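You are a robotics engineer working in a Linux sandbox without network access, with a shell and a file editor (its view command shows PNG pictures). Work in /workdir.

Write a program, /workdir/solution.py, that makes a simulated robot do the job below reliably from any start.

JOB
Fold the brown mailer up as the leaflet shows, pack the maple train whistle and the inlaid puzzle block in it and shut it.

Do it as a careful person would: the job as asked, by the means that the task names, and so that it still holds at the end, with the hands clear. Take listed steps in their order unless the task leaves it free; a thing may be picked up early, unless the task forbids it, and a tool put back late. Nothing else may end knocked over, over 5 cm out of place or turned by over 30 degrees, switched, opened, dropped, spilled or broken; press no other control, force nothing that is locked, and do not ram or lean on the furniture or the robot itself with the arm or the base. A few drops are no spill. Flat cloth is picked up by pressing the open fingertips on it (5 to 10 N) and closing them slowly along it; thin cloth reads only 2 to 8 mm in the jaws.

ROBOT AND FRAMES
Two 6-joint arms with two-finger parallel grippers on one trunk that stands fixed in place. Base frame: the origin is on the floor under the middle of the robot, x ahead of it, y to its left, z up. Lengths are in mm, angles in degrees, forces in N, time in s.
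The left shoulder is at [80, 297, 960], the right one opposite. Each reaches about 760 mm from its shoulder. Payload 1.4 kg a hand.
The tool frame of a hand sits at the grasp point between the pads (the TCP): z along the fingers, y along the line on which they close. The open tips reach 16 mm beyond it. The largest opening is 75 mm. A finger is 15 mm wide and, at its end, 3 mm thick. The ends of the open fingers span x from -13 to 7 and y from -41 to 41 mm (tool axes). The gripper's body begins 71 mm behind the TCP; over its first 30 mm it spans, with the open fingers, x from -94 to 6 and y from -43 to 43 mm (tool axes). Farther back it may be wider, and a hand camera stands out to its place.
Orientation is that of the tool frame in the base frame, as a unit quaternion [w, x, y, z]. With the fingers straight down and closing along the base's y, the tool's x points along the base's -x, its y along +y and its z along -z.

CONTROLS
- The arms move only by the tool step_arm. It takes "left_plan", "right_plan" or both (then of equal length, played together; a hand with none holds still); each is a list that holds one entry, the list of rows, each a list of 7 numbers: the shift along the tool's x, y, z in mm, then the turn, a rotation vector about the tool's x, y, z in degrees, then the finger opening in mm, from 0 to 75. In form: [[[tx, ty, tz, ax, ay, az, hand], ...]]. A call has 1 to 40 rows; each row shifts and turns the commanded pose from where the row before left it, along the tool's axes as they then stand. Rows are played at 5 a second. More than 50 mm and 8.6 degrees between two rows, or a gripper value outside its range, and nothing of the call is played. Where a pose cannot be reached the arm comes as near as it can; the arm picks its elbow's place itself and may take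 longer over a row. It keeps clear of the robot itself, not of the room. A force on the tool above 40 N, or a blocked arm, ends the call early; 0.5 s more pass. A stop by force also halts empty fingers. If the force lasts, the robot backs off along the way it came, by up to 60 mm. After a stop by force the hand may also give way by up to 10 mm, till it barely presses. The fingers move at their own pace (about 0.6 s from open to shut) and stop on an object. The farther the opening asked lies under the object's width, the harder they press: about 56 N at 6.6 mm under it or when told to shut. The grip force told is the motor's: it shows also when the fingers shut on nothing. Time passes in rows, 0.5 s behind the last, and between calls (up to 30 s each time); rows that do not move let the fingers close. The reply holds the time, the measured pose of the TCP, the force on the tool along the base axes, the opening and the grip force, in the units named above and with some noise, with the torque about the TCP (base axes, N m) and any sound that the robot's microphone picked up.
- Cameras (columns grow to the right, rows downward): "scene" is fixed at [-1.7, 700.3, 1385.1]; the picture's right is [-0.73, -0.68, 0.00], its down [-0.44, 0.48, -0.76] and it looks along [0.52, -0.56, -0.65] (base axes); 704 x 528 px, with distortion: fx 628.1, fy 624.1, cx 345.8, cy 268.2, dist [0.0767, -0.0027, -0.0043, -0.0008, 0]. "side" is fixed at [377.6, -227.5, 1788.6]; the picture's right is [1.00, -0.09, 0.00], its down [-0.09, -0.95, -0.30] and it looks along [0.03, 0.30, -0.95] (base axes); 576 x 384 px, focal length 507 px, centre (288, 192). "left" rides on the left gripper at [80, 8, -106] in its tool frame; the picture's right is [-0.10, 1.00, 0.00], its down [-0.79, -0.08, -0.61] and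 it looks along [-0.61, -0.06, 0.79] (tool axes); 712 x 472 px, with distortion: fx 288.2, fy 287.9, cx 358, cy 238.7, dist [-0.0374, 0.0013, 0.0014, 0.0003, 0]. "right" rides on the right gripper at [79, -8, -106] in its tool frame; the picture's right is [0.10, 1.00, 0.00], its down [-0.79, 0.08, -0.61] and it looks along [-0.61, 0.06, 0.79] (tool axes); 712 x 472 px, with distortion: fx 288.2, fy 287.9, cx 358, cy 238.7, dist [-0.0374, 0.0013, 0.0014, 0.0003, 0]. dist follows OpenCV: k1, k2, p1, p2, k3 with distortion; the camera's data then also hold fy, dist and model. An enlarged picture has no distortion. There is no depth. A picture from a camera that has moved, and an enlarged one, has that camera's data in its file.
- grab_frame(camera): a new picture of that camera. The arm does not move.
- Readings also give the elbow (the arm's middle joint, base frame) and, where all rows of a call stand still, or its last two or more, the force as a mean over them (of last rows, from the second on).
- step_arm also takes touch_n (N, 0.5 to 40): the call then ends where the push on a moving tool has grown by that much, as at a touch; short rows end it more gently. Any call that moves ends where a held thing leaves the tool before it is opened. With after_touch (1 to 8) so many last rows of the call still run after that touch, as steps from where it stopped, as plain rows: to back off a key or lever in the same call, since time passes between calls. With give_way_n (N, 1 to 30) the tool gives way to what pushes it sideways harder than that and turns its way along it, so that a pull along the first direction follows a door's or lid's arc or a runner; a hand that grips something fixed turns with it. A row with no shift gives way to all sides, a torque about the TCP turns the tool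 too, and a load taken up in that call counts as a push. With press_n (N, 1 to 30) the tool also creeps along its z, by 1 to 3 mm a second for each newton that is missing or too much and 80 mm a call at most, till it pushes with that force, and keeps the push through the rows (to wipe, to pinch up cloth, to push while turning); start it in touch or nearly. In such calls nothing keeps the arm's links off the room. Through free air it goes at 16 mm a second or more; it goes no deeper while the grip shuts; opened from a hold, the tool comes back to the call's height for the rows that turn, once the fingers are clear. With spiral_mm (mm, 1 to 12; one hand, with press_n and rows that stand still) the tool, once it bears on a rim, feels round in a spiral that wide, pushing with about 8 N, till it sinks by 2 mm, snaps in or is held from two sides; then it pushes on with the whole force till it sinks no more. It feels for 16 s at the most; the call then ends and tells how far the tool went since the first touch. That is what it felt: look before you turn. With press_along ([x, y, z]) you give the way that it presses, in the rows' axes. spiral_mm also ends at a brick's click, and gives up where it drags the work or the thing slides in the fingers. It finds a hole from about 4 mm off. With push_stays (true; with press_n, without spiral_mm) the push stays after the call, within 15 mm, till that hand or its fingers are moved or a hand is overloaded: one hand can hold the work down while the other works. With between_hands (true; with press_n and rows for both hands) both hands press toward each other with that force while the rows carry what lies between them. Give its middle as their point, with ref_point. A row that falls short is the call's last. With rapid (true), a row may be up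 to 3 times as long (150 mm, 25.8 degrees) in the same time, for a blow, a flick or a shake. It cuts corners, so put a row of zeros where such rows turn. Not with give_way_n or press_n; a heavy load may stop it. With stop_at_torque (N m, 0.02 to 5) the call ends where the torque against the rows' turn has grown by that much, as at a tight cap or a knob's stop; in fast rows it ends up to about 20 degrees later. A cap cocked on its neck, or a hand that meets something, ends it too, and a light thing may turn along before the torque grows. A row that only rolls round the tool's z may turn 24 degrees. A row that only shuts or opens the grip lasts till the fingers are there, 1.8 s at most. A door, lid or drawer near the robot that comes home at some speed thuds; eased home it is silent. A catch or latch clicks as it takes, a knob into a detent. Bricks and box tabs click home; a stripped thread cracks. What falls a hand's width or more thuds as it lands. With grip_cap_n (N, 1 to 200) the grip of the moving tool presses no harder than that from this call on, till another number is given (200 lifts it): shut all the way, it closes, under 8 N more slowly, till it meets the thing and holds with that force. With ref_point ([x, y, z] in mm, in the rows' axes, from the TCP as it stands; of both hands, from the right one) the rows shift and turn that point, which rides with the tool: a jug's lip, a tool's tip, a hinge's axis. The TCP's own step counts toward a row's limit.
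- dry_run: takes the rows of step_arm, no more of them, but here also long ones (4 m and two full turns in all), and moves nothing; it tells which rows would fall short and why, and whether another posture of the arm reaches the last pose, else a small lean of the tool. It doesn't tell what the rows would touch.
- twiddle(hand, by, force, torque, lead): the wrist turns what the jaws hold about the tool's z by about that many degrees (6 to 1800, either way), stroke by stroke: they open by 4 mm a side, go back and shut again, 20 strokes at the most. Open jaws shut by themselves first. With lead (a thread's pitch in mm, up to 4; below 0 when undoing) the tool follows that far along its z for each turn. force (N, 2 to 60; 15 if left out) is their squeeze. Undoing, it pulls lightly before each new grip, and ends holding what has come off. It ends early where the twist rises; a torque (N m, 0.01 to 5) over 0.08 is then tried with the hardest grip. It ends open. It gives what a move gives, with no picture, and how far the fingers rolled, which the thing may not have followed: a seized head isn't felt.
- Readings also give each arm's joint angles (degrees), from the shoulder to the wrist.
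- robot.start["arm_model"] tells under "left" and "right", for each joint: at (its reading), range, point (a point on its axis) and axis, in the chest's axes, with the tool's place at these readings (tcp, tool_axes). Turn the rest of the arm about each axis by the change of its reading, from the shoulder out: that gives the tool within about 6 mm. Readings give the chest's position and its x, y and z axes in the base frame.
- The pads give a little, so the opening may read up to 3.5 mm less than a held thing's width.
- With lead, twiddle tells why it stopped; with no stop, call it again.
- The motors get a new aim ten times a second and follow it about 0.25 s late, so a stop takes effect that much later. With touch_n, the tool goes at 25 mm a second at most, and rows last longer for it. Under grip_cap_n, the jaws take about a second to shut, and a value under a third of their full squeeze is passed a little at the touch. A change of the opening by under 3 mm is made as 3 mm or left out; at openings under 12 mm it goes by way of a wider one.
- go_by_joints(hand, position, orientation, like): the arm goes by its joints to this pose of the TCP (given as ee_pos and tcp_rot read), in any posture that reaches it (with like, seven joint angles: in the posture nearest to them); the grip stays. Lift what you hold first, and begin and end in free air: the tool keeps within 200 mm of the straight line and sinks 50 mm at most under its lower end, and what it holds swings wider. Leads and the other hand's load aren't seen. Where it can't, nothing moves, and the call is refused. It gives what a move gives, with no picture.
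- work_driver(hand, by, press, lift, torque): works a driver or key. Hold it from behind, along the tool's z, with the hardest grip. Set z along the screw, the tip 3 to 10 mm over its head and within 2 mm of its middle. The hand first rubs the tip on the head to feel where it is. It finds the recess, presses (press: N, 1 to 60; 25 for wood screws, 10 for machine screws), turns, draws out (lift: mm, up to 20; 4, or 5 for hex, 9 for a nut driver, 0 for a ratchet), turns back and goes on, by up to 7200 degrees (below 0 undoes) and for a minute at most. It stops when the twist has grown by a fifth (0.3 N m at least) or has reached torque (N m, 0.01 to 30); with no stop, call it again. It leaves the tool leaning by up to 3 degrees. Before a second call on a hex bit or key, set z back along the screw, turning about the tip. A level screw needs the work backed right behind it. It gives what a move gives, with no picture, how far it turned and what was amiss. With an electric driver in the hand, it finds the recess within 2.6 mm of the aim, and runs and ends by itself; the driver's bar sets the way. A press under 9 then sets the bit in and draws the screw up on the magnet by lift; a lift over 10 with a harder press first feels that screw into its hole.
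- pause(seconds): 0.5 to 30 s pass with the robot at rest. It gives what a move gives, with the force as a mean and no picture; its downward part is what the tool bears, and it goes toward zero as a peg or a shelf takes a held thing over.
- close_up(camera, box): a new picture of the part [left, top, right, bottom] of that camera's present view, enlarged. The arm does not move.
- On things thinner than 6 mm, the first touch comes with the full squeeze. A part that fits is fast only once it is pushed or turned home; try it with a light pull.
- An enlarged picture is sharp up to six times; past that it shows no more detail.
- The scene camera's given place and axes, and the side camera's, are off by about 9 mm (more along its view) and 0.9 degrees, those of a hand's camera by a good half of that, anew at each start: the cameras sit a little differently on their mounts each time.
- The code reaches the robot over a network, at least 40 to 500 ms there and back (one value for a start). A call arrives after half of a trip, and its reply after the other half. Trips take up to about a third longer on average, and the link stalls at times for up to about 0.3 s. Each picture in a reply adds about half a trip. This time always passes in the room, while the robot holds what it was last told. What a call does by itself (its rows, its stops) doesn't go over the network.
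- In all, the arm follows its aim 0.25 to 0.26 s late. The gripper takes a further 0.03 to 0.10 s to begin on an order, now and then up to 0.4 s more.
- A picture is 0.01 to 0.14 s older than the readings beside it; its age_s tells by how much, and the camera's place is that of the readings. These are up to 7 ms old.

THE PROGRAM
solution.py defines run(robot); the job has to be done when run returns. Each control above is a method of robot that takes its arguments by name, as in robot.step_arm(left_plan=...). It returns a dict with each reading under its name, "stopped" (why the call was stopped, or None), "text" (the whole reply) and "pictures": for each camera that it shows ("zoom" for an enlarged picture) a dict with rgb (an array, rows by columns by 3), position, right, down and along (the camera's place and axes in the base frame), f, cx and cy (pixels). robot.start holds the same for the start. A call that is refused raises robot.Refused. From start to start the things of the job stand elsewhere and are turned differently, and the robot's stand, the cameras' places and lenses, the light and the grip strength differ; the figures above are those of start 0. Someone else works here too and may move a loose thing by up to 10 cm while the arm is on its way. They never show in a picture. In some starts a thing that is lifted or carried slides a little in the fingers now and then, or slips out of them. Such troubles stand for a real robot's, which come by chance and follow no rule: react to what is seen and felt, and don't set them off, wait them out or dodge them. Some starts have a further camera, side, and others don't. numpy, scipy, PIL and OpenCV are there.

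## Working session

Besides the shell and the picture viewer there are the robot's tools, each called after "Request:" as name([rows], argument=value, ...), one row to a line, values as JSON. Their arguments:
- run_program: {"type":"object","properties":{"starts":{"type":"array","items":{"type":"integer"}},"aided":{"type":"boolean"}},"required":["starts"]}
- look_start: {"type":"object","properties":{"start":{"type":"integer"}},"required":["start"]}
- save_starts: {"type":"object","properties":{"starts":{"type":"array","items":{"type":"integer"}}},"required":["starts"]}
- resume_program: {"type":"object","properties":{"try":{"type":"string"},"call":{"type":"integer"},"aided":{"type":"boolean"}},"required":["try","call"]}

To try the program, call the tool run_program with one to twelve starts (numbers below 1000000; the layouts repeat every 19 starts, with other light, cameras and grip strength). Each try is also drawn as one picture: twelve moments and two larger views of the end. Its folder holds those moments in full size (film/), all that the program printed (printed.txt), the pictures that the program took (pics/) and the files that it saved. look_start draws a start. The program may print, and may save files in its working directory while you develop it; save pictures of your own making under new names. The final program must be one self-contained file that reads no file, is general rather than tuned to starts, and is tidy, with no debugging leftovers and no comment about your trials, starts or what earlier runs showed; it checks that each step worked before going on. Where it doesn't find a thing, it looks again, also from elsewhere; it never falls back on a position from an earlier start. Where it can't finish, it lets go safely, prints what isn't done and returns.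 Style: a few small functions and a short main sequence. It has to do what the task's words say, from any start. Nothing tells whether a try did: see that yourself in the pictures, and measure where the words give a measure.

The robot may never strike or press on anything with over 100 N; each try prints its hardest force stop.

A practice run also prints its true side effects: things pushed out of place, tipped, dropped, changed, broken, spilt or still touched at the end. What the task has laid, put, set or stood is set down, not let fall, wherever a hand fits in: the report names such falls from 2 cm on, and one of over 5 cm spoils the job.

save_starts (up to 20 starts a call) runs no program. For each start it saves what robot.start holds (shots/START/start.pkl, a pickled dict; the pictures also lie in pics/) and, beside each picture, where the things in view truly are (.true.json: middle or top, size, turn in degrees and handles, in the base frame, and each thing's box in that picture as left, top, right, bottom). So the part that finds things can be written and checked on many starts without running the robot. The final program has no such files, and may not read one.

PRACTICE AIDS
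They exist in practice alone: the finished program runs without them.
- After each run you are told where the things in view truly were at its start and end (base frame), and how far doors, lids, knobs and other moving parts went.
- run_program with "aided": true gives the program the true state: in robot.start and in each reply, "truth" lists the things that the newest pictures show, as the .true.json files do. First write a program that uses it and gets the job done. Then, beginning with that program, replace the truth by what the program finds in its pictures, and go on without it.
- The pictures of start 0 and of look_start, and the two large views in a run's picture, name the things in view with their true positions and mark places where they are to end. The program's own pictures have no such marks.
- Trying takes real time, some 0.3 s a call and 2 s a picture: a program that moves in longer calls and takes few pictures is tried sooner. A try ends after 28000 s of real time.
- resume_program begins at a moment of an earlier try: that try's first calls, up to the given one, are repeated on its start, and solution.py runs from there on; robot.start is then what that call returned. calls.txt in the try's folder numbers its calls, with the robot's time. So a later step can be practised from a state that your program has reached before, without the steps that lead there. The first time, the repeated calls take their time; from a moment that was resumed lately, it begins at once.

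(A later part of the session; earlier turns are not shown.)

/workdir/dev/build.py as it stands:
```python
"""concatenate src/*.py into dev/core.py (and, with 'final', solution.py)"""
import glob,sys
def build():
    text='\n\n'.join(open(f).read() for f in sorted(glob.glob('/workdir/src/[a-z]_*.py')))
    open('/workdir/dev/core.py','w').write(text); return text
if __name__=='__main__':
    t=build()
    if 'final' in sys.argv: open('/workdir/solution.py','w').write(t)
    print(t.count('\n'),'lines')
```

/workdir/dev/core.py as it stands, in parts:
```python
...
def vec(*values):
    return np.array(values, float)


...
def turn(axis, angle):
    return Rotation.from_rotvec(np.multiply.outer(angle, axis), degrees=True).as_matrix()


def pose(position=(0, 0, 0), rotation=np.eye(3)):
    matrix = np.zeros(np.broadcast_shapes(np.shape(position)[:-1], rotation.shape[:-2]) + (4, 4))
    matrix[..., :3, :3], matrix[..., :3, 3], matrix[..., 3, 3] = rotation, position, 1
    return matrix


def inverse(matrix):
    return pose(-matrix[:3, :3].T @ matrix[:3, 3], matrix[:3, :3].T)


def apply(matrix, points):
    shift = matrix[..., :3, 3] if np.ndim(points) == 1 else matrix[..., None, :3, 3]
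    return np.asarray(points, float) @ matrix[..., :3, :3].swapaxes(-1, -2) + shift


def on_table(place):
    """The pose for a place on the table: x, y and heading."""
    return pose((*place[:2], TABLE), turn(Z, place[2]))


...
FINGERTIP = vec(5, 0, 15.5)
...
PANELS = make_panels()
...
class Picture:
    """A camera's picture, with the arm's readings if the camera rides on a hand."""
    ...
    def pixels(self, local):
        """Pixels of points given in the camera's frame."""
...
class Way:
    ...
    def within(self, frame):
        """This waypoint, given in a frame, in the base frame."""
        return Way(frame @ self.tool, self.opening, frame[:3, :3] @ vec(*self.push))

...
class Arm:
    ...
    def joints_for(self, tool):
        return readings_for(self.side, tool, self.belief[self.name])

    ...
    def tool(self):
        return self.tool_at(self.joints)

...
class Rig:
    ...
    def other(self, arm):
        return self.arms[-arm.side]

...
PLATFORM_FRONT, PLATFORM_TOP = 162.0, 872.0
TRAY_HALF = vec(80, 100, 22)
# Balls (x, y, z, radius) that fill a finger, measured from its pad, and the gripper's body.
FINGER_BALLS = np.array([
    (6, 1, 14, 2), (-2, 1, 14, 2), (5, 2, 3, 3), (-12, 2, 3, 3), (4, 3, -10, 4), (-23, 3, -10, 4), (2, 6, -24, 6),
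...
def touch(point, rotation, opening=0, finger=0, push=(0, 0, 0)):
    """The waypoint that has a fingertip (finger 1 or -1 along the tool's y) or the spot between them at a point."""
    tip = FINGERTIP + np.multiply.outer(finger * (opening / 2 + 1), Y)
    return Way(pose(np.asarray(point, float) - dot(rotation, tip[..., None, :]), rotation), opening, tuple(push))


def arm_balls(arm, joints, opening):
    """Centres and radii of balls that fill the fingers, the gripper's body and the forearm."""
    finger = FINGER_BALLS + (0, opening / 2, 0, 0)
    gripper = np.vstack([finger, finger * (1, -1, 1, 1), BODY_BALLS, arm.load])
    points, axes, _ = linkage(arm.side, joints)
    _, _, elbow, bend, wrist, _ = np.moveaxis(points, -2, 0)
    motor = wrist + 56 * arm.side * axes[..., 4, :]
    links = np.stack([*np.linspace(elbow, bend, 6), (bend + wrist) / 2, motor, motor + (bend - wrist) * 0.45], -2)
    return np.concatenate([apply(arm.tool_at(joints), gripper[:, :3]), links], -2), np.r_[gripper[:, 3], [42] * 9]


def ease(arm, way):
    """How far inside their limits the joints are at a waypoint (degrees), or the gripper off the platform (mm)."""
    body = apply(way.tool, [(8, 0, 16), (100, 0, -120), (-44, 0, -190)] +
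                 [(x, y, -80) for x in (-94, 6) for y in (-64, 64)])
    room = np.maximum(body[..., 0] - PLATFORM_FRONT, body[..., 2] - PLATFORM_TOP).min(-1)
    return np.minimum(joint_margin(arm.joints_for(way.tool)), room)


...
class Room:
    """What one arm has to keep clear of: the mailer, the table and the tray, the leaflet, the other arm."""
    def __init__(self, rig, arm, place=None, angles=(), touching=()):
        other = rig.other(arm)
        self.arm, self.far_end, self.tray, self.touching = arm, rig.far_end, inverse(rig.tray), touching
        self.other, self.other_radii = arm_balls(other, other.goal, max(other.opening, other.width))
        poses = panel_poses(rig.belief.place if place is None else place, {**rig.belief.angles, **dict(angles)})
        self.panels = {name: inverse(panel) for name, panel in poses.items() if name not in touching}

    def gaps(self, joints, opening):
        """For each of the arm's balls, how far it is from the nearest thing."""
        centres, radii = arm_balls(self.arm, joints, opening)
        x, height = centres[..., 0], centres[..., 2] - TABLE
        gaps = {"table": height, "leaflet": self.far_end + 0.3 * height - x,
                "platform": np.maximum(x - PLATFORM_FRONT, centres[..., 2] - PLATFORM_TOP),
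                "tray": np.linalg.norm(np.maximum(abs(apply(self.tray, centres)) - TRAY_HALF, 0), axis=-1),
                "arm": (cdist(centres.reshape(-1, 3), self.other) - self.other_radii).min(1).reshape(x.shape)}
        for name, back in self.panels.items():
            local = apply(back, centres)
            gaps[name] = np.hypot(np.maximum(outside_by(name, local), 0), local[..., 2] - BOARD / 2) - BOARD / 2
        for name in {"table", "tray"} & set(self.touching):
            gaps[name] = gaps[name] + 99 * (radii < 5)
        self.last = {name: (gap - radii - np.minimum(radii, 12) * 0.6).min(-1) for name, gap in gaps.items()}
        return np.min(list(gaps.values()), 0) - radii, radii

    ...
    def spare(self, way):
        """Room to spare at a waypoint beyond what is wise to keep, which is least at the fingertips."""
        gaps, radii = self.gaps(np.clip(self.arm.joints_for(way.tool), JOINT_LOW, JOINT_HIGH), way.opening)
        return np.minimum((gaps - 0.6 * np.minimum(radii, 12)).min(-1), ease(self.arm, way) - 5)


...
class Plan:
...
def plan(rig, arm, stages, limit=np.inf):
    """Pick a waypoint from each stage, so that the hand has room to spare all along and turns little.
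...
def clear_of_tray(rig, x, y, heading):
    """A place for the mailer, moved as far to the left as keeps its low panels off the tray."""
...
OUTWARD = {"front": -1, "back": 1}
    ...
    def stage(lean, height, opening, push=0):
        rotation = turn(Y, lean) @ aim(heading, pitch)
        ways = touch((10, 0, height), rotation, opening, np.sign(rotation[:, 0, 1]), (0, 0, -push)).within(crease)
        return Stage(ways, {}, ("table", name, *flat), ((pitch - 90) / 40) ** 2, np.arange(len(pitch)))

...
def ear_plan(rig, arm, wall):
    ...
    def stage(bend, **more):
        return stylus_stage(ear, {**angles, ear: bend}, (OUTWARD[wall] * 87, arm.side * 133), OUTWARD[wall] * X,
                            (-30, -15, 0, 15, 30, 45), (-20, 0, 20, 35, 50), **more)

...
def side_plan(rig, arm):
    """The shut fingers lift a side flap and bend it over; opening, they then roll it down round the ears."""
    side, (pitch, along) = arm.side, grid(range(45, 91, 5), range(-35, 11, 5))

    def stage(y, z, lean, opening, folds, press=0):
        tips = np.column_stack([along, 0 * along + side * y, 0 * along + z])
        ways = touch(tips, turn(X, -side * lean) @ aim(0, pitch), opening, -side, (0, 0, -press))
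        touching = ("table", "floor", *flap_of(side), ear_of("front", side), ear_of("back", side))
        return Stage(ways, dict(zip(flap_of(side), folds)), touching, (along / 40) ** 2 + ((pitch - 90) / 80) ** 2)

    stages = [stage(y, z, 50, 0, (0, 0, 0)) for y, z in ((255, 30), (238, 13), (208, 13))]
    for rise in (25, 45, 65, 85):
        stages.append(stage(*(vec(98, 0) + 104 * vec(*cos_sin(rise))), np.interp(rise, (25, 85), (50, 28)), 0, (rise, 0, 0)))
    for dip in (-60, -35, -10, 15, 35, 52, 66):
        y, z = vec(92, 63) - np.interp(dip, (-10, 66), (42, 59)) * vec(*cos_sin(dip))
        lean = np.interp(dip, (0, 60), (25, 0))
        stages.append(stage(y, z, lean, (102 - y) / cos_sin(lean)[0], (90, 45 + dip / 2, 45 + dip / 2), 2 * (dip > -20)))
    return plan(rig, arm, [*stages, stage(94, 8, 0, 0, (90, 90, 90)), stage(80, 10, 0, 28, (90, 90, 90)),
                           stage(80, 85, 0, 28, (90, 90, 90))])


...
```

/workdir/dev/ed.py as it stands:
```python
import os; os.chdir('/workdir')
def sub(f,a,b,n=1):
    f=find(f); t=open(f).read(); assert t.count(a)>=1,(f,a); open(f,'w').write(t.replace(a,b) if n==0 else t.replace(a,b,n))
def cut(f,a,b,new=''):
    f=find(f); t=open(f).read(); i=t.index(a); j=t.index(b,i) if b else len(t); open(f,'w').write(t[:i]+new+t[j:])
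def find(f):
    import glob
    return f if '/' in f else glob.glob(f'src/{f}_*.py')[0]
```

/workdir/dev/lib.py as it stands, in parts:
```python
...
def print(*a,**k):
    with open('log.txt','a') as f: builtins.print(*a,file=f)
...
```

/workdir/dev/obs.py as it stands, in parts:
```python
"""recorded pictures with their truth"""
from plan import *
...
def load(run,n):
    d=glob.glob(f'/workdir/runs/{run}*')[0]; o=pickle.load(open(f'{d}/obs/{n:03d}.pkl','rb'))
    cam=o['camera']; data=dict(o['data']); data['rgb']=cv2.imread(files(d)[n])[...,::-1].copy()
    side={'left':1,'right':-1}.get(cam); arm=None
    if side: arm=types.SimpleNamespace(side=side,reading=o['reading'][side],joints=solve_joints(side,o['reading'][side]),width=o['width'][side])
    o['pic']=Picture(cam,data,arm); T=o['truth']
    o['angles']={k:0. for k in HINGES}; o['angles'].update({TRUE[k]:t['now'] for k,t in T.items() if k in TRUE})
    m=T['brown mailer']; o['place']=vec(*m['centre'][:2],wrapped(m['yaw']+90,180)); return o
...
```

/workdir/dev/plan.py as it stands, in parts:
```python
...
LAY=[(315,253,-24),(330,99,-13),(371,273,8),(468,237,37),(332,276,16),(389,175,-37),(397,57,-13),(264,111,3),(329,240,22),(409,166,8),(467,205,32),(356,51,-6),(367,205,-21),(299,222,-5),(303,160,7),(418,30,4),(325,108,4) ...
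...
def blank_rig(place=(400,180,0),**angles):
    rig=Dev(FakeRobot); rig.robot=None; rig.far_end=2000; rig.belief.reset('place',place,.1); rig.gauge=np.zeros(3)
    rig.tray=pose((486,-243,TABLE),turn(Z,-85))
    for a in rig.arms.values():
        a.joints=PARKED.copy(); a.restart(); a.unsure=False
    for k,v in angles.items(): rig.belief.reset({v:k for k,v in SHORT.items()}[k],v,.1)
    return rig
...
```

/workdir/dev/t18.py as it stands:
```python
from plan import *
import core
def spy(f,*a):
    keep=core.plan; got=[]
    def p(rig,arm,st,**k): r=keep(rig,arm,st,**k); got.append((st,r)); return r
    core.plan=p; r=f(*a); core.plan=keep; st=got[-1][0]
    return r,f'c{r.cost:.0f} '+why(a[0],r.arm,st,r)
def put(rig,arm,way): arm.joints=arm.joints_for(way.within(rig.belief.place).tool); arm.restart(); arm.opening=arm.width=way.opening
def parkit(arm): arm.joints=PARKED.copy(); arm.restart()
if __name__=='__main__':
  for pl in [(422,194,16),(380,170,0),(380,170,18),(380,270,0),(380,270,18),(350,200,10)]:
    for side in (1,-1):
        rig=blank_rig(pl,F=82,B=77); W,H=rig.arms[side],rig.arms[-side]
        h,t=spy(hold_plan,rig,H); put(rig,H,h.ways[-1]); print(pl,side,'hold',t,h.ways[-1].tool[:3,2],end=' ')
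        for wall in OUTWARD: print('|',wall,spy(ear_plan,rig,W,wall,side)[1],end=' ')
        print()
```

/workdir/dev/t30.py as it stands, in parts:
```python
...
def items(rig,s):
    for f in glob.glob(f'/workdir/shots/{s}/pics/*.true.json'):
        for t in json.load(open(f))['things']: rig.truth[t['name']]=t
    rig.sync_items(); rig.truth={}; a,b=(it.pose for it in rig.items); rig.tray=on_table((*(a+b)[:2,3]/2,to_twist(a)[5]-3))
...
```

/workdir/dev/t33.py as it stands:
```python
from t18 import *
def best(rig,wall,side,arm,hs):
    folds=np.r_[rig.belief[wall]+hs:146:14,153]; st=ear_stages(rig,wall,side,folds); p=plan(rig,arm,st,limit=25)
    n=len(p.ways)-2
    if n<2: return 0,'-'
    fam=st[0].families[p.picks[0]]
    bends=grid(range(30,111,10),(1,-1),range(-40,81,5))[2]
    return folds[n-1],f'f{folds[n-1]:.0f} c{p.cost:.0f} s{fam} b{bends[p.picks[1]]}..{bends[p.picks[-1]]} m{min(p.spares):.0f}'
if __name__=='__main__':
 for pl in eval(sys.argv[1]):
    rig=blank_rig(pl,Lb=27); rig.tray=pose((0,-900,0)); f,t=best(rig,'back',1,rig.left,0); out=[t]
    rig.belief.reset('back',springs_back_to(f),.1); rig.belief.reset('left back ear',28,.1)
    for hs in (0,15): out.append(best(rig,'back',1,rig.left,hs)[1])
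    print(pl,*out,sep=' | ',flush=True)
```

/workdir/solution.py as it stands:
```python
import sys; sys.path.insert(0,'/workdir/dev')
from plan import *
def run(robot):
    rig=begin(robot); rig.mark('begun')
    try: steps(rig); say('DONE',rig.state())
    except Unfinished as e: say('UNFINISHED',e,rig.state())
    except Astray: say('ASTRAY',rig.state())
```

```bash
cd /workdir; for r in 19 26 37 29; do echo == $r; grep -E "MARK|---|UNF|latch|lean [0-9]|click|side \[|under|over " runs/061_start$r/log.txt | sed -n '/MARK ears/,$p' | cut -c1-200 | head -34; done 2>&1 | head -90
```

```text
== 19
MARK ears 287 t=1120 F=87 B=64 Lf=95 Lb=91 Rf=92 Rb=87 | [390. 208.   0.] z741 t0 03:14
--- fold_side left
side [13. 13. 20. 20. 28. 30. 18. 13. 12. 14. 12. 14. 14. 13. 13. 13. 21.] 2.4737612739704073
[307] under l[  2.9 209.2  15.1] F[ 1  2 -1] w0/42 F=87 B=82 Lf=95 Lb=89 RO=5 Rf=92 Rb=87 | [388. 204.   0.] z754 t6
[309] over l[ 3.6 74.2 65.4] F[ 2 -2  3] w57/0 F=88 B=82 LO=90 LT=58 LI=14 Lf=95 Lb=92 Rf=92 Rb=87 | [391. 201.  -1.] z741 t0
MARK squeezed left 310 t=1170 F=87 B=83 LO=90 LT=71 LI=109 Lf=90 Lb=90 Rf=92 Rb=87 | [392. 202.  -1.] z742 t0 03:15
latch room 27
[311] lean 0 l[ 4.3 89.1 12.3] F[ 2 -1  5] w9/42 F=87 B=83 LO=90 LT=71 LI=109 Lf=90 Lb=90 Rf=92 Rb=87 | [392. 202.  -1.] z742 t0
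latch room 27
[312] lean 4 l[ 4.4 88.2 11.9] F[1 3 8] w9/44 F=87 B=83 LO=90 LT=73 LI=107 Lf=90 Lb=90 Rf=92 Rb=87 | [392. 202.  -1.] z741 t0
latch room 28
[313] lean 8 l[ 4.  88.1 10.9] F[-3  8 16] w10/48 F=87 B=83 LO=90 LT=74 LI=106 Lf=90 Lb=90 Rf=92 Rb=87 | [392. 202.  -1.] z741 t0
latch room 28
[314] lean 12 l[ 3.8 87.9 10.8] F[-3 13 18] w11/56 F=87 B=83 LO=90 LT=78 LI=103 Lf=90 Lb=90 Rf=92 Rb=87 | [392. 202.  -1.] z741 t0
latch room 29
   >> 315 heard: click, click
[315] lean 16 l[ 3.3 89.1  9.9] F[-6 15 23] w14/56 F=87 B=84 LO=90 LT=81 LI=99 Lf=90 Lb=90 Rf=92 Rb=87 | [392. 201.  -1.] z741 t0
latch room 23
MARK side left 322 t=1201 F=88 B=88 LO=90 LT=76 LI=103 Lf=90 Lb=90 Rf=92 Rb=87 | [392. 202.  -1.] z742 t0 03:16
--- fold_side right
--- take_hold left
--- take_hold left
side [14.  7.  7. 40. 50. 28. 19. 12. 15. 13. 12. 10. 10. 10. 10. 10. 13.] 3.013039575032602
[349] under r[   1.3 -209.3   13.3] F[-1 -1  2] w0/39 F=88 B=88 LO=90 LT=76 LI=103 Lf=90 Lb=90 Rf=92 Rb=87 | [390. 202.  -2.] z755 t8
[351] over r[  0.7 -79.   58. ] F[ 0 -2  2] w57/0 F=87 B=88 LO=90 LT=76 LI=103 Lf=90 Lb=90 RO=90 RT=69 RI=12 Rf=92 Rb=90 | [391. 204.  -1.] z742 t0
MARK squeezed right 352 t=1294 F=87 B=88 LO=90 LT=76 LI=103 Lf=90 Lb=90 RO=90 RT=70 RI=110 Rf=90 Rb=90 | [391. 205.   0.] z742 t0 03:17
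latch room 26
[353] lean 0 r[ -0.5 -92.5  15.9] F[3 3 9] w8/55 F=87 B=88 LO=90 LT=76 LI=103 Lf=90 Lb=90 RO=90 RT=70 RI=110 Rf=90 Rb=90 | [392. 205.   0.] z742 t0
latch room 13
[354] lean 4 r[ -2.2 -91.6  14.8] F[-1 -4 11] w9/56 F=87 B=88 LO=90 LT=76 LI=103 Lf=90 Lb=90 RO=90 RT=72 RI=108 Rf=90 Rb=90 | [392. 205.   0.] z741 t0
latch room 0
UNFINISHED the right side wall does not stay folded F=88 B=88 LO=90 LT=76 LI=103 Lf=90 Lb=90 RO=90 RT=70 RI=64 Rf=89 Rb=87 | [388. 198.  -2.] z743 t1
== 26
MARK ears 295 t=1110 F=87 B=66 Lf=91 Lb=94 Rf=94 Rb=86 | [393. 195.   0.] z741 t0 03:14
--- fold_side left
side [14. 12. 20. 20. 28. 30. 18. 13. 13. 15. 12. 14. 14. 13. 13. 13. 22.] 2.467457396867249
[312] under l[  0.2 210.2  12.3] F[ 3  4 -2] w0/45 F=86 B=77 Lf=90 Lb=91 RO=5 Rf=94 Rb=86 | [391. 189.   0.] z754 t6
[314] over l[ 7.5 74.7 65. ] F[-1  0  3] w56/1 F=88 B=76 LO=90 LT=60 LI=13 Lf=91 Lb=96 Rf=94 Rb=86 | [393. 188.   0.] z741 t0
MARK squeezed left 315 t=1158 F=88 B=78 LO=91 LT=53 LI=125 Lf=90 Lb=90 Rf=94 Rb=86 | [394. 188.  -1.] z741 t0 03:15
latch room 32
[316] lean 0 l[11.5 92.1 21.2] F[-5  0 14] w8/53 F=88 B=79 LO=90 LT=55 LI=124 Lf=90 Lb=90 Rf=94 Rb=86 | [394. 188.  -1.] z741 t0
latch room 32
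[317] lean 4 l[11.6 91.1 20.9] F[-6  5 18] w8/53 F=88 B=81 LO=90 LT=57 LI=122 Lf=90 Lb=90 Rf=94 Rb=86 | [394. 188.  -1.] z741 t0
latch room 32
[318] lean 8 l[11.6 91.3 20.6] F[-8 10 23] w9/58 F=88 B=82 LO=90 LT=58 LI=121 Lf=90 Lb=90 Rf=94 Rb=86 | [394. 188.  -1.] z741 t0
latch room 33
[319] lean 12 l[11.1 92.1 19.8] F[-7 13 25] w12/58 F=88 B=82 LO=90 LT=61 LI=118 Lf=90 Lb=90 Rf=94 Rb=86 | [394. 188.  -1.] z741 t0
latch room 33
[320] lean 16 l[ 9.5 93.1 17. ] F[-7 13 26] w15/58 F=88 B=82 LO=90 LT=64 LI=116 Lf=90 Lb=90 Rf=94 Rb=86 | [394. 188.  -1.] z741 t0
latch room 23
[321] lean 20 l[10.4 93.7 17. ] F[-8 15 25] w18/59 F=88 B=82 LO=90 LT=66 LI=114 Lf=90 Lb=90 Rf=94 Rb=86 | [394. 187.  -1.] z741 t0
latch room 10
[322] lean 24 l[10.7 94.4 16.9] F[-8 16 26] w22/58 F=88 B=83 LO=90 LT=68 LI=112 Lf=90 Lb=90 Rf=94 Rb=86 | [395. 187.  -1.] z741 t0
UNFINISHED the left side wall does not stay folded F=87 B=77 LO=52 LT=37 LI=71 Lf=90 Lb=88 Rf=94 Rb=86 | [395. 189.   0.] z741 t0
== 37
MARK ears 363 t=1265 F=88 B=68 Lf=94 Lb=86 Rf=88 Rb=90 | [391. 194.   3.] z741 t0 03:17
--- fold_side left
side [14. 20. 23. 28. 34. 30. 17. 12. 16. 14. 11. 13. 13. 12. 12. 12. 20.] 2.4260106267254566
[382] under l[  1.2 207.   12.8] F[ 2  2 -2] w0/45 F=84 B=80 Lf=94 Lb=86 RO=6 Rf=88 Rb=90 | [390. 191.   3.] z756 t7
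[384] over l[-0.1 72.1 61.1] F[0 1 4] w57/0 F=87 B=79 LO=90 LT=62 LI=14 Lf=94 Lb=96 Rf=88 Rb=90 | [394. 190.   2.] z741 t0
MARK squeezed left 385 t=1312 F=87 B=81 LO=90 LT=59 LI=121 Lf=90 Lb=90 Rf=88 Rb=90 | [394. 190.   2.] z741 t0 03:17
latch room 27
[386] lean 0 l[ 0.2 93.4 14.6] F[0 0 8] w8/59 F=87 B=82 LO=90 LT=59 LI=121 Lf=90 Lb=90 Rf=88 Rb=90 | [394. 190.   2.] z741 t0
latch room 28
[387] lean 4 l[-0.6 92.5 14. ] F[-4  5 13] w9/59 F=87 B=82 LO=90 LT=60 LI=120 Lf=90 Lb=90 Rf=88 Rb=90 | [394. 190.   2.] z741 t0
latch room 29
[388] lean 8 l[-0.6 92.5 13.8] F[-3 11 16] w9/59 F=87 B=82 LO=90 LT=62 LI=118 Lf=90 Lb=90 Rf=88 Rb=90 | [394. 190.   2.] z741 t0
latch room 30
[389] lean 12 l[-0.6 93.  13.2] F[-8 15 23] w12/59 F=87 B=82 LO=90 LT=64 LI=116 Lf=90 Lb=90 Rf=88 Rb=90 | [395. 190.   2.] z741 t0
latch room 31
[390] lean 16 l[-0.8 93.9 12.4] F[-6 16 24] w15/59 F=87 B=82 LO=90 LT=67 LI=113 Lf=90 Lb=90 Rf=88 Rb=90 | [395. 190.   2.] z741 t0
latch room 21
[391] lean 20 l[-0.4 94.3 12.3] F[-6 16 24] w18/59 F=87 B=83 LO=90 LT=69 LI=111 Lf=90 Lb=90 Rf=88 Rb=90 | [395. 189.   2.] z741 t0
latch room 8
[392] lean 24 l[-0.1 95.2 11.7] F[-6 16 25] w22/59 F=87 B=83 LO=90 LT=71 LI=109 Lf=90 Lb=90 Rf=88 Rb=90 | [395. 189.   2.] z741 t0
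UNFINISHED the left side wall does not stay folded F=87 B=80 LO=52 LT=39 LI=71 Lf=90 Lb=86 Rf=88 Rb=90 | [395. 191.   2.] z741 t0
== 29
MARK ears 300 t=1088 F=87 B=68 Lf=94 Lb=90 Rf=90 Rb=88 | [393. 200.   5.] z741 t0 03:14
--- fold_side left
side [ 9. 15. 23. 22. 29. 25. 18. 13. 17. 14. 12. 14. 14. 13. 13. 13. 21.] 2.3642194246311963
[317] under l[  1.  212.8  10. ] F[ 3  2 -2] w0/43 F=81 B=83 Lf=94 Lb=90 Rf=90 Rb=88 | [393. 191.   5.] z748 t6
[319] over l[-9.9 78.8 55.4] F[0 1 1] w57/0 F=86 B=82 Lf=94 Lb=90 Rf=90 Rb=88 | [397. 201.   5.] z745 t2
MARK squeezed left 320 t=1135 F=86 B=82 Lf=90 Lb=90 Rf=90 Rb=88 | [397. 198.   5.] z742 t0 03:15
latch room 26
[321] lean 0 l[-7.5 94.4  5.1] F[2 0 3] w2/57 F=86 B=82 Lf=90 Lb=90 Rf=90 Rb=88 | [397. 198.   5.] z742 t0
latch room 27
[322] lean 4 l[-8.7 93.   4.4] F[0 3 7] w2/57 F=86 B=82 Lf=91 Lb=90 Rf=90 Rb=88 | [397. 198.   5.] z741 t0
latch room 28
[323] lean 8 l[-8.9 92.6  4. ] F[-2 10 12] w3/57 F=87 B=82 Lf=91 Lb=90 Rf=90 Rb=88 | [397. 198.   5.] z741 t0
```

```bash
cd /workdir/dev; cat > t34.py <<'E'
from t18 import *
for pl in eval(sys.argv[1]):
  for side in (1,-1):
    ang=dict(F=87,B=88,Lf=90,Lb=90,Rf=90,Rb=90)
    if side<0: ang.update(LO=90,LT=80,LI=100)
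    rig=blank_rig(pl,**ang); rig.tray=pose((0,-900,0)); W,H=rig.arms[side],rig.arms[-side]
    h,t=spy(hold_plan,rig,H); put(rig,H,h.ways[-1])
    p,t2=spy(side_plan,rig,W); shut=p.ways[-3]
    centre=apply(shut.tool,FINGERTIP)*(1,0,0)+(0,side*94.5,10); room=Room(rig,W,touching=("table",*PANELS)); out=[]
    for lean in (0,8,16,24):
        w=touch(centre,turn(X,side*lean)@shut.tool[:3,:3]).within(rig.belief.place); s=room.spare(w)
        c,r=arm_balls(W,W.joints_for(w.tool),0); d=cdist(c,room.other)-room.other_radii-r[:,None]; i,j=np.unravel_index(d.argmin(),d.shape)
        out.append(f'{s:.0f}(arm {d.min():.0f} {i-len(c)},{j-len(c)})')
    print(pl,side,'hold',t,h.ways[-1].tool[:3,2].round(2)*10,h.ways[-1].tool[:3,0].round(2)*10,'side',f'c{p.cost:.0f} m{min(p.spares):.0f}',shut.tool[:3,2]*10,*out)
E
python3 build.py; python3 t34.py "[(390,200,0),(390,130,0),(390,200,-15),(390,200,15),(390,130,-15),(390,130,15),(390,60,0)]"
```

```text
1560 lines
(390, 200, 0) 1 hold c0 16Rf 12Rf 11Rf [ 0.3  7.7 -6.4] [ 0.4 -6.4 -7.6] side c3 m8 [ 5.   0.  -8.7] 26(arm 80 -19,-33) 27(arm 63 -15,-29) 28(arm 40 -15,-29) 10(arm 17 -14,-29)
(390, 200, 0) -1 hold c1 8j6 9LI 7LT [ 0.4 -6.4 -7.6] [ 0.3  7.7 -6.4] side c3 m10 [ 5.   0.  -8.7] 36(arm 48 -2,-26) 14(arm 21 -2,-26) -14(arm -7 -2,-26) -23(arm -22 -2,-26)
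(390, 130, 0) 1 hold c0 16Rf 12Rf 11Rf [ 0.3  7.7 -6.4] [ 0.4 -6.4 -7.6] side c3 m10 [ 5.   0.  -8.7] 29(arm 80 -19,-33) 32(arm 63 -2,-28) 27(arm 35 -2,-28) -0(arm 7 -2,-28)
(390, 130, 0) -1 hold c0 15LT 13LT 11LI [ 0.4 -7.1 -7.1] [ 0.4  7.1 -7.1] side c3 m10 [ 5.   0.  -8.7] 36(arm 52 -2,-26) 17(arm 24 -2,-26) -11(arm -3 -2,-26) -37(arm -30 -2,-26)
(390, 200, -15) 1 hold c0 16Rf 12Rf 11Rf [ 0.3  7.7 -6.4] [ 0.4 -6.4 -7.6] side c3 m10 [ 5.   0.  -8.7] 33(arm 80 -19,-33) 31(arm 63 -15,-29) 29(arm 40 -15,-29) 10(arm 17 -14,-29)
(390, 200, -15) -1 hold c1 5j6 8j6 8j6 [ 0.5 -3.4 -9.4] [ 0.2  9.4 -3.4] side c3 m5 [ 5.   0.  -8.7] 12(arm 19 -2,-26) -11(arm -4 -2,-26) -37(arm -20 -2,-26) -34(arm -23 -2,-27)
(390, 200, 15) 1 hold c0 16Rf 12Rf 11Rf [ 0.3  7.7 -6.4] [ 0.4 -6.4 -7.6] side c3 m10 [ 5.   0.  -8.7] 21(arm 80 -19,-33) 25(arm 58 -2,-28) 22(arm 29 -2,-28) -7(arm 0 -2,-28)
(390, 200, 15) -1 hold c0 15LT 13LT 11LI [ 0.4 -7.1 -7.1] [ 0.4  7.1 -7.1] side c3 m10 [ 5.   0.  -8.7] 36(arm 64 -2,-26) 28(arm 38 -2,-26) 4(arm 11 -2,-26) -29(arm -14 -2,-26)
(390, 130, -15) 1 hold c0 16Rf 12Rf 11Rf [ 0.3  7.7 -6.4] [ 0.4 -6.4 -7.6] side c3 m10 [ 5.   0.  -8.7] 34(arm 80 -19,-33) 34(arm 63 -15,-29) 33(arm 40 -15,-29) 10(arm 17 -14,-29)
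(390, 130, -15) -1 hold c1 9j6 12LT 11LT [ 0.4 -5.7 -8.2] [ 0.3  8.2 -5.7] side c3 m10 [ 5.   0.  -8.7] 22(arm 30 -2,-26) -5(arm 3 -2,-26) -32(arm -25 -2,-26) -54(arm -47 -2,-26)
(390, 130, 15) 1 hold c0 16Rf 12Rf 11Rf [ 0.3  7.7 -6.4] [ 0.4 -6.4 -7.6] side c3 m10 [ 5.   0.  -8.7] 26(arm 73 -2,-29) 31(arm 44 -2,-28) 8(arm 15 -2,-28) -21(arm -14 -2,-28)
(390, 130, 15) -1 hold c0 15LT 13LT 11LI [ 0.4 -7.1 -7.1] [ 0.4  7.1 -7.1] side c3 m10 [ 5.   0.  -8.7] 36(arm 68 -2,-26) 35(arm 42 -2,-26) 8(arm 15 -2,-26) -17(arm -10 -2,-26)
(390, 60, 0) 1 hold c0 16Rf 12Rf 11Rf [ 0.3  7.7 -6.4] [ 0.4 -6.4 -7.6] side c3 m10 [ 5.   0.  -8.7] 36(arm 80 -2,-29) 35(arm 52 -2,-28) 16(arm 24 -2,-28) -11(arm -4 -2,-28)
(390, 60, 0) -1 hold c0 15LT 13LT 11LI [ 0.4 -7.1 -7.1] [ 0.4  7.1 -7.1] side c3 m10 [ 5.   0.  -8.7] 36(arm 57 -2,-26) 23(arm 30 -2,-26) -5(arm 2 -2,-26) -32(arm -25 -2,-26)
```

```bash
cd /workdir/dev; cat > t35.py <<'E'
from t18 import *
for pl in eval(sys.argv[1]):
  for side in (-1,1):
    rig=blank_rig(pl,F=82,B=77,**(dict(Rf=90,Rb=90) if side>0 else {})); rig.tray=pose((0,-900,0)); W,H=rig.arms[side],rig.arms[-side]
    h,t=spy(hold_plan,rig,H); put(rig,H,h.ways[-1]); print(pl,side,'hold',t,end=' ')
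    for wall in OUTWARD: p=ear_plan(rig,W,wall); print('|',wall,f'c{p.cost:.0f} m{min(p.spares):.0f}',end=' ')
    print()
E
python3 t35.py "[(390,200,0),(390,200,10),(390,250,10),(390,200,18),(390,250,18)]"; python3 t34.py "[(390,200,10),(390,250,10),(390,250,18)]"; python3 t33.py "[(x,y,h) for x in (305,340,390) for y in (200,260) for h in (0,12,25)]"
```

```text
(390, 200, 0) -1 hold c1 10j6 16j6 8Lf | front c4 m8 | back c5 m1 
(390, 200, 0) 1 hold c0 16Rf 12Rf 11Rf | front c3 m8 | back c5 m5 
(390, 200, 10) -1 hold c0 16Lf 17Lf 6Lf | front c5 m7 | back c8 m9 
(390, 200, 10) 1 hold c0 16Rf 12Rf 11Rf | front c4 m5 | back c5 m6 
(390, 250, 10) -1 hold c1 11j6 18Lf 8Lf | front c5 m7 | back c9 m0 
(390, 250, 10) 1 hold c0 16Rf 12Rf 11Rf | front c3 m5 | back c5 m5 
(390, 200, 18) -1 hold c0 15j3 13j3 6Lf | front c5 m5 | back c9 m3 
(390, 200, 18) 1 hold c0 16Rf 12Rf 11Rf | front c6 m6 | back c4 m2 
(390, 250, 18) -1 hold c0 16Lf 17Lf 6Lf | front c5 m8 | back c65 m-11 
(390, 250, 18) 1 hold c0 16Rf 12Rf 11Rf | front c5 m6 | back c5 m5 
(390, 200, 10) 1 hold c0 16Rf 12Rf 11Rf [ 0.3  7.7 -6.4] [ 0.4 -6.4 -7.6] side c3 m10 [ 5.   0.  -8.7] 23(arm 80 -19,-33) 25(arm 63 -15,-29) 28(arm 35 -2,-28) -0(arm 7 -2,-28)
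(390, 200, 10) -1 hold c0 15LT 13LT 11LI [ 0.4 -7.1 -7.1] [ 0.4  7.1 -7.1] side c3 m10 [ 5.   0.  -8.7] 36(arm 59 -2,-26) 25(arm 32 -2,-26) -2(arm 5 -2,-26) -29(arm -21 -2,-26)
(390, 250, 10) 1 hold c0 16Rf 12Rf 11Rf [ 0.3  7.7 -6.4] [ 0.4 -6.4 -7.6] side c3 m10 [ 5.   0.  -8.7] 23(arm 80 -19,-33) 24(arm 63 -15,-29) 25(arm 40 -15,-29) 10(arm 17 -2,-28)
(390, 250, 10) -1 hold c1 6j6 13LT 11LI [ 0.4 -7.1 -7.1] [ 0.4  7.1 -7.1] side c3 m10 [ 5.   0.  -8.7] 16(arm 56 -2,-26) -18(arm 30 -2,-26) -32(arm 15 -2,-26) -29(arm 1 -2,-45)
(390, 250, 18) 1 hold c0 16Rf 12Rf 11Rf [ 0.3  7.7 -6.4] [ 0.4 -6.4 -7.6] side c3 m8 [ 5.   0.  -8.7] 20(arm 80 -19,-33) 23(arm 63 -15,-29) 25(arm 35 -2,-28) 0(arm 7 -2,-28)
(390, 250, 18) -1 hold c0 15LT 13LT 11LI [ 0.4 -7.1 -7.1] [ 0.4  7.1 -7.1] side c3 m10 [ 5.   0.  -8.7] 15(arm 65 -2,-26) -7(arm 39 -2,-26) -36(arm 17 -2,-26) -33(arm 1 -2,-26)
(305, 200, 0) | f70 c12 s-80 b40..70 m-6 | f153 c10 s50 b30..-25 m-4 | f153 c7 s40 b30..-15 m4
(305, 200, 12) | f84 c22 s-60 b65..40 m-3 | f153 c9 s50 b25..-40 m-3 | f153 c11 s50 b30..-40 m-3
(305, 200, 25) | f56 c5 s-70 b40..20 m0 | f137 c8 s40 b20..-35 m-1 | f138 c8 s40 b20..-35 m0
(305, 260, 0) | f70 c14 s-80 b50..80 m-5 | f153 c12 s50 b35..-25 m-4 | f153 c7 s40 b30..-15 m4
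(305, 260, 12) | f70 c11 s-70 b50..45 m-1 | f153 c10 s50 b30..-40 m-4 | f153 c11 s50 b30..-40 m-3
(305, 260, 25) | f56 c6 s-70 b40..20 m0 | f137 c10 s50 b25..-35 m-2 | f138 c8 s40 b25..-35 m0
(340, 200, 0) | f70 c13 s-80 b45..80 m-5 | f153 c13 s50 b30..-25 m-4 | f153 c7 s40 b30..-15 m2
(340, 200, 12) | f70 c9 s-70 b45..55 m-1 | f153 c11 s50 b25..-25 m-4 | f153 c7 s40 b25..-20 m4
(340, 200, 25) | f84 c19 s-60 b60..35 m-4 | f153 c6 s40 b20..-40 m4 | f153 c7 s40 b20..-40 m4
(340, 260, 0) | f70 c18 s-80 b55..80 m-5 | f153 c18 s50 b40..-20 m-4 | f153 c8 s40 b35..-15 m4
(340, 260, 12) | f70 c12 s-80 b45..80 m-5 | f153 c11 s50 b30..-25 m-4 | f153 c7 s40 b30..-15 m4
(340, 260, 25) | f70 c8 s-70 b40..40 m-0 | f153 c8 s40 b25..-40 m-2 | f153 c7 s40 b25..-35 m4
(390, 200, 0) | f70 c24 s-80 b60..80 m-5 | f89 c14 s-60 b45..75 m-6 | f153 c10 s40 b30..-15 m-3
(390, 200, 12) | f70 c11 s-80 b40..80 m-5 | f153 c14 s50 b25..-25 m-4 | f153 c8 s40 b25..-15 m2
(390, 200, 25) | f70 c5 s-70 b40..50 m1 | f153 c11 s40 b20..-35 m-4 | f153 c8 s40 b15..-30 m4
(390, 260, 0) | f56 c10 s-90 b50..65 m-1 | f81 c17 s-60 b65..70 m3 | f153 c22 s50 b40..-20 m-5
(390, 260, 12) | f70 c18 s-80 b55..80 m-5 | f89 c13 s-60 b45..75 m-6 | f153 c8 s40 b30..-15 m1
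(390, 260, 25) | f70 c9 s-80 b35..80 m-5 | f153 c14 s50 b25..-25 m-4 | f153 c7 s40 b20..-30 m4
```

```bash
cd /workdir/dev; cat > t36.py <<'E'
from plan import *
import json
for n in range(19):
    T={}
    for f in glob.glob(f'/workdir/shots/{n}/pics/*.true.json'):
        d=json.load(open(f)); d=d if isinstance(d,list) else d.get('things',d)
        for t in d: T[t['name']]=t
    if n==0: print([ (k,list(v)) for k,v in T.items() if 'mailer ' not in k])
    w,b=T['maple train whistle'],T['inlaid puzzle block']
    rig=blank_rig(LAY[n],F=85,B=85); c=(vec(*w['centre'])+b['centre'])/2; rig.tray=on_table((*c[:2],w['yaw']-3))
    print(n,LAY[n],'whistle',np.round(w['centre'][:2]),round(w['yaw']),'block',np.round(b['centre'][:2]),round(b['yaw']),[ (k,np.round(v.get('centre',v.get('top'))),v.get('yaw')) for k,v in T.items() if 'mailer' not in k and 'whistle' not in k and 'block' not in k],'y>=',clear_of_tray(rig,390,100,10)[1])
E
python3 t36.py | cut -c1-330
```

```text
[('brown mailer', ['name', 'centre', 'size', 'yaw', 'tilt', 'foot_top_z', 'box']), ('maple train whistle', ['name', 'centre', 'size', 'yaw', 'tilt', 'foot_top_z', 'box']), ('inlaid puzzle block', ['name', 'centre', 'size', 'yaw', 'tilt', 'foot_top_z', 'box'])]
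0 (315, 253, -24) whistle [ 444. -148.] -48 block [511. -93.] -55 [] y>= 235.0
1 (330, 99, -13) whistle [ 310. -261.] 172 block [ 293. -346.] 165 [('order tray', array([ 302., -305.,  746.]), 169.0)] y>= 100.0
2 (371, 273, 8) whistle [ 478. -200.] -73 block [ 562. -179.] -80 [] y>= 130.0
3 (468, 237, 37) whistle [461. -93.] -146 block [ 506. -168.] -153 [('order tray', array([ 485., -132.,  746.]), -149.0)] y>= 230.0
4 (332, 276, 16) whistle [ 468. -176.] -11 block [490. -92.] -18 [] y>= 235.0
5 (389, 175, -37) whistle [ 487. -255.] -12 block [ 510. -171.] -19 [] y>= 155.0
6 (397, 57, -13) whistle [ 540. -360.] -71 block [ 623. -336.] -78 [] y>= 100.0
7 (264, 111, 3) whistle [ 251. -220.] -139 block [ 305. -288.] -146 [] y>= 100.0
8 (329, 240, 22) whistle [450. -77.] -133 block [ 511. -139.] -140 [] y>= 265.0
9 (409, 166, 8) whistle [ 441. -247.] -82 block [ 528. -239.] -89 [] y>= 100.0
10 (467, 205, 32) whistle [ 543. -120.] 130 block [ 473. -172.] 123 [] y>= 180.0
11 (356, 51, -6) whistle [ 396. -294.] -162 block [ 418. -378.] -169 [('order tray', array([ 407., -337.,  746.]), -165.0)] y>= 100.0
12 (367, 205, -21) whistle [ 352. -146.] -132 block [ 413. -207.] -139 [] y>= 210.0
13 (299, 222, -5) whistle [ 495. -179.] 46 block [ 436. -115.] 39 [] y>= 230.0
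14 (303, 160, 7) whistle [ 448. -312.] -37 block [ 504. -246.] -44 [] y>= 100.0
15 (418, 30, 4) whistle [ 463. -294.] 124 block [ 389. -339.] 117 [('order tray', array([ 425., -318.,  746.]), 121.0)] y>= 100.0
16 (325, 108, 4) whistle [ 295. -268.] -96 block [ 381. -283.] -103 [('order tray', array([ 340., -276.,  746.]), -99.0)] y>= 100.0
17 (472, 242, -39) whistle [ 500. -187.] -30 block [ 547. -113.] -37 [] y>= 195.0
18 (276, 164, 26) whistle [ 346. -246.] -117 block [ 421. -289.] -124 [('order tray', array([ 385., -268.,  746.]), -120.0)] y>= 100.0
```

```bash
cd /workdir/dev; cat > /tmp/e1.py <<'E'
from ed import *
sub('f','''        self.other, self.other_radii = arm_balls(other, other.goal, max(other.opening, other.width))
''','''        self.other, radii = arm_balls(other, other.goal, max(other.opening, other.width))
        self.other_radii = radii + LINK_MARGIN * (radii == LINK)
''')
sub('f','''"arm": (cdist(centres.reshape(-1, 3), self.other) - self.other_radii).min(1).reshape(x.shape)}''',
'''"arm": (cdist(centres.reshape(-1, 3), self.other) - self.other_radii).min(1).reshape(x.shape)
                - LINK_MARGIN * (radii == LINK)}''')
sub('f','np.r_[gripper[:, 3], [42] * 9]','np.r_[gripper[:, 3], [LINK] * 9]')
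sub('f','TRAY_HALF = vec(80, 100, 22)\n','TRAY_HALF = vec(80, 100, 22)\nLINK, LINK_MARGIN = 42, 10           # the forearm\'s radius, and what the robot itself keeps free round it\n')
sub('h','''    return plan(rig, arm, [*stages, stage(94, 8, 0, 0, (90, 90, 90)), stage(80, 10, 0, 28, (90, 90, 90)),
                           stage(80, 85, 0, 28, (90, 90, 90))])''','''    return plan(rig, arm, [*stages, *(stage(*values, (90, 90, 90)) for values in (
        (94, 8, 0, 0), (94, 10, -10, 0), (80, 10, 0, 28), (80, 85, 0, 28)))])''')
E
python3 - < /tmp/e1.py; cd /workdir/dev; python3 build.py; cat > t34.py <<'E'
from t18 import *
for pl in eval(sys.argv[1]):
  print(pl,end=' ')
  for side in (1,-1):
    ang=dict(F=87,B=88,Lf=90,Lb=90,Rf=90,Rb=90)
    if side<0: ang.update(LO=90,LT=80,LI=100)
    rig=blank_rig(pl,**ang); rig.tray=pose((0,-900,0)); W,H=rig.arms[side],rig.arms[-side]
    h,t=spy(hold_plan,rig,H); put(rig,H,h.ways[-1])
    p,t2=spy(side_plan,rig,W); shut=p.ways[-4]
    centre=apply(shut.tool,FINGERTIP)*(1,0,0)+(0,side*94.5,10); room=Room(rig,W,touching=("table",*PANELS)); out=[]
    for lean in (0,8,12,16,20):
        w=touch(centre,turn(X,side*lean)@shut.tool[:3,:3]).within(rig.belief.place); s=room.spare(w)
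        out.append(f'{s:.0f}'+('e' if ease(W,w)-5<=s+.01 else ''))
    print('|',side,f'hold m{min(h.spares):.0f} side c{p.cost:.0f} m{min(p.spares):.0f} p{np.degrees(np.arcsin(-shut.tool[2,2])):.0f} x{centre[0]:.0f}',*out,end=' ')
  print()
E
python3 t34.py "[(x,y,h) for x in (330,360,390) for y in (190,250) for h in (0,10,20)]"
```

```text
1563 lines
(330, 190, 0) | 1 hold m11 side c6 m4 p55 x10 5 5 5 5 5 | -1 hold m11 side c9 m-1 p70 x-15 1 -2 -14 -25 -35 
(330, 190, 10) | 1 hold m11 side c41 m-5 p60 x10 -3 -2 -1 0 1 | -1 hold m7 side c3 m10 p60 x-5 15 13 3 -11 -25 
(330, 190, 20) | 1 hold m11 side c87014 m-55 p65 x5 -12 -8 -6 -4 -2 | -1 hold m7 side c8 m-4 p55 x0 19 -7 -19 -30 -42 
(330, 250, 0) | 1 hold m11 side c6 m4 p55 x10 5 5 5 5 5 | -1 hold m4 side c346 m-17 p55 x10 5 -14 -32 -37 -35 
(330, 250, 10) | 1 hold m11 side c45 m-5 p60 x10 -3 -2 -1 0 1 | -1 hold m9 side c5 m-2 p60 x-5 15 0 -13 -33 -36 
(330, 250, 20) | 1 hold m11 side c87007 m-55 p65 x5 -12 -8 -6 -4 -2 | -1 hold m7 side c5 m-1 p60 x-5 30 3 -10 -22 -43 
(360, 190, 0) | 1 hold m11 side c3 m10 p60 x-5 19e 20e 21e 22e 12 | -1 hold m6 side c4 m0 p60 x-5 26 1 -13 -27 -41 
(360, 190, 10) | 1 hold m11 side c3 m9 p60 x-5 12 14 14 14 -1 | -1 hold m11 side c3 m6 p60 x-5 36 12 -1 -15 -29 
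(360, 190, 20) | 1 hold m11 side c1387 m-21 p55 x5 6 9 11 -0 -15 | -1 hold m7 side c3 m10 p60 x-5 36 32 19 5 -9 
(360, 250, 0) | 1 hold m11 side c4 m9 p60 x-5 20e 19e 19e 19e 19e | -1 hold m6 side c195 m-16 p60 x-5 15 -15 -28 -26 -24 
(360, 250, 10) | 1 hold m11 side c4 m5 p60 x-5 12 14 14 15 13 | -1 hold m9 side c7 m-4 p60 x-5 25e 2 -32 -30 -29 
(360, 250, 20) | 1 hold m11 side c1387 m-21 p55 x5 6 9 11 12 -0 | -1 hold m11 side c3 m6 p60 x-5 24e 10e -1e -35 -33 
(390, 190, 0) | 1 hold m11 side c3 m10 p60 x-5 26e 27e 28e 28 14 | -1 hold m8 side c4 m1 p60 x-5 31 4 -10 -24 -39 
(390, 190, 10) | 1 hold m11 side c3 m10 p60 x-5 23e 26e 27e 16 2 | -1 hold m11 side c3 m9 p60 x-5 36 15 2 -12 -25 
(390, 190, 20) | 1 hold m11 side c4 m9 p60 x-5 21e 25e 18 3 -12 | -1 hold m11 side c3 m10 p60 x-5 36 27 14 1 -12 
(390, 250, 0) | 1 hold m11 side c4 m8 p60 x-5 27e 26e 26e 26e 22 | -1 hold m8 side c145 m-15 p55 x0 15 -22 -34 -32 -30 
(390, 250, 10) | 1 hold m11 side c3 m10 p60 x-5 23e 24e 24e 25e 14 | -1 hold m6 side c4 m4 p55 x0 23e 5e -27 -37 -35 
(390, 250, 20) | 1 hold m11 side c4 m5 p60 x-5 20e 22e 24e 16 1 | -1 hold m11 side c4 m6 p60 x-5 14e -6e -38 -37 -35 
```

```bash
cd /workdir/dev; cat obs.py; cat > t37.py <<'E'
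from plan import *
tiles=[]
for n in (3,10,17,15,8,7):
    st=pickle.load(open(f'/workdir/shots/{n}/start.pkl','rb')); p=Picture('scene',st['pictures']['scene'])
    xs,ys=np.meshgrid(np.arange(900,100,-2.),np.arange(560,-500,-2.),indexing='ij'); P=np.stack([xs,ys,0*xs+TABLE],-1)
    px=p.pixels(apply(inverse(p.nominal),P.reshape(-1,3))).reshape(*xs.shape,2).astype(np.float32)
    im=cv2.remap(st['pictures']['scene']['rgb'],px[...,0],px[...,1],cv2.INTER_LINEAR)
    for x in (200,300,400,600,700,800): cv2.line(im,(0,(900-x)//2),(530,(900-x)//2),(0,255,0),1); cv2.putText(im,str(x),(2,(900-x)//2-2),0,.4,(255,0,0))
    cv2.putText(im,str(n),(480,20),0,.7,(255,0,0),2); tiles.append(im)
cv2.imwrite('/workdir/my/top.png',np.vstack([np.hstack(tiles[:3]),np.hstack(tiles[3:])])[...,::-1])
E
python3 t37.py
```

```text
"""recorded pictures with their truth"""
from plan import *
import types
@cache
def files(d):
    ns=sorted(int(f[:-4]) for f in os.listdir(d+'/obs')); fs=sorted((f for f in glob.glob(d+'/pics/*.png') if not os.path.basename(f).startswith('000')),key=lambda f:int(os.path.basename(f).split('_')[0]))
    assert len(fs)>=len(ns),(len(fs),len(ns))
    return dict(zip(ns,fs[-len(ns):]))
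def load(run,n):
    d=glob.glob(f'/workdir/runs/{run}*')[0]; o=pickle.load(open(f'{d}/obs/{n:03d}.pkl','rb'))
    cam=o['camera']; data=dict(o['data']); data['rgb']=cv2.imread(files(d)[n])[...,::-1].copy()
    side={'left':1,'right':-1}.get(cam); arm=None
    if side: arm=types.SimpleNamespace(side=side,reading=o['reading'][side],joints=solve_joints(side,o['reading'][side]),width=o['width'][side])
    o['pic']=Picture(cam,data,arm); T=o['truth']
    o['angles']={k:0. for k in HINGES}; o['angles'].update({TRUE[k]:t['now'] for k,t in T.items() if k in TRUE})
    m=T['brown mailer']; o['place']=vec(*m['centre'][:2],wrapped(m['yaw']+90,180)); return o
def numbers(run): return sorted(int(f[:-4]) for f in os.listdir(glob.glob(f'/workdir/runs/{run}*')[0]+'/obs'))
def heads(run):
    d=glob.glob(f'/workdir/runs/{run}*')[0]
    return [(n,(o:=pickle.load(open(f'{d}/obs/{n:03d}.pkl','rb')))['camera'],o['why']) for n in numbers(run)]
def truthful(o):
    b=copy.deepcopy(o['belief']); b.reset('place',o['place'],.5); b.reset('shake',0,SHAKE)
    for k,v in o['angles'].items(): b.reset(k,v,.3)
    return b
def draw(pic,b=None,k=1,gamma=1,good=None,outline=None):
    im=cv2.resize((255*(pic.data['rgb'][...,::-1]/255.)**gamma).astype(np.uint8),None,fx=k,fy=k,interpolation=cv2.INTER_CUBIC)
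    if b is not None or outline is not None:
        ol=outline or b.outline(pic)
        for i,q in enumerate(ol.pixels): cv2.circle(im,tuple(np.round((q+.5)*k-.5).astype(int)),1 if k>1 else 0,(0,0,255) if good is None or not good[i] else (0,160,0),-1)
    return im
def sheet(ims,c,name='m',scale=1):
    h=max(i.shape[0] for i in ims); w=max(i.shape[1] for i in ims); ims=[cv2.copyMakeBorder(i,0,h-i.shape[0],0,w-i.shape[1],0) for i in ims]
    while len(ims)%c: ims.append(ims[0]*0)
    im=np.vstack([np.hstack(ims[i:i+c]) for i in range(0,len(ims),c)])
    cv2.imwrite(f'/workdir/my/{name}.png',cv2.resize(im,None,fx=scale,fy=scale,interpolation=cv2.INTER_AREA))
def label(im,t): cv2.putText(im,str(t),(4,18),0,0.6,(0,0,255),2); return im
```

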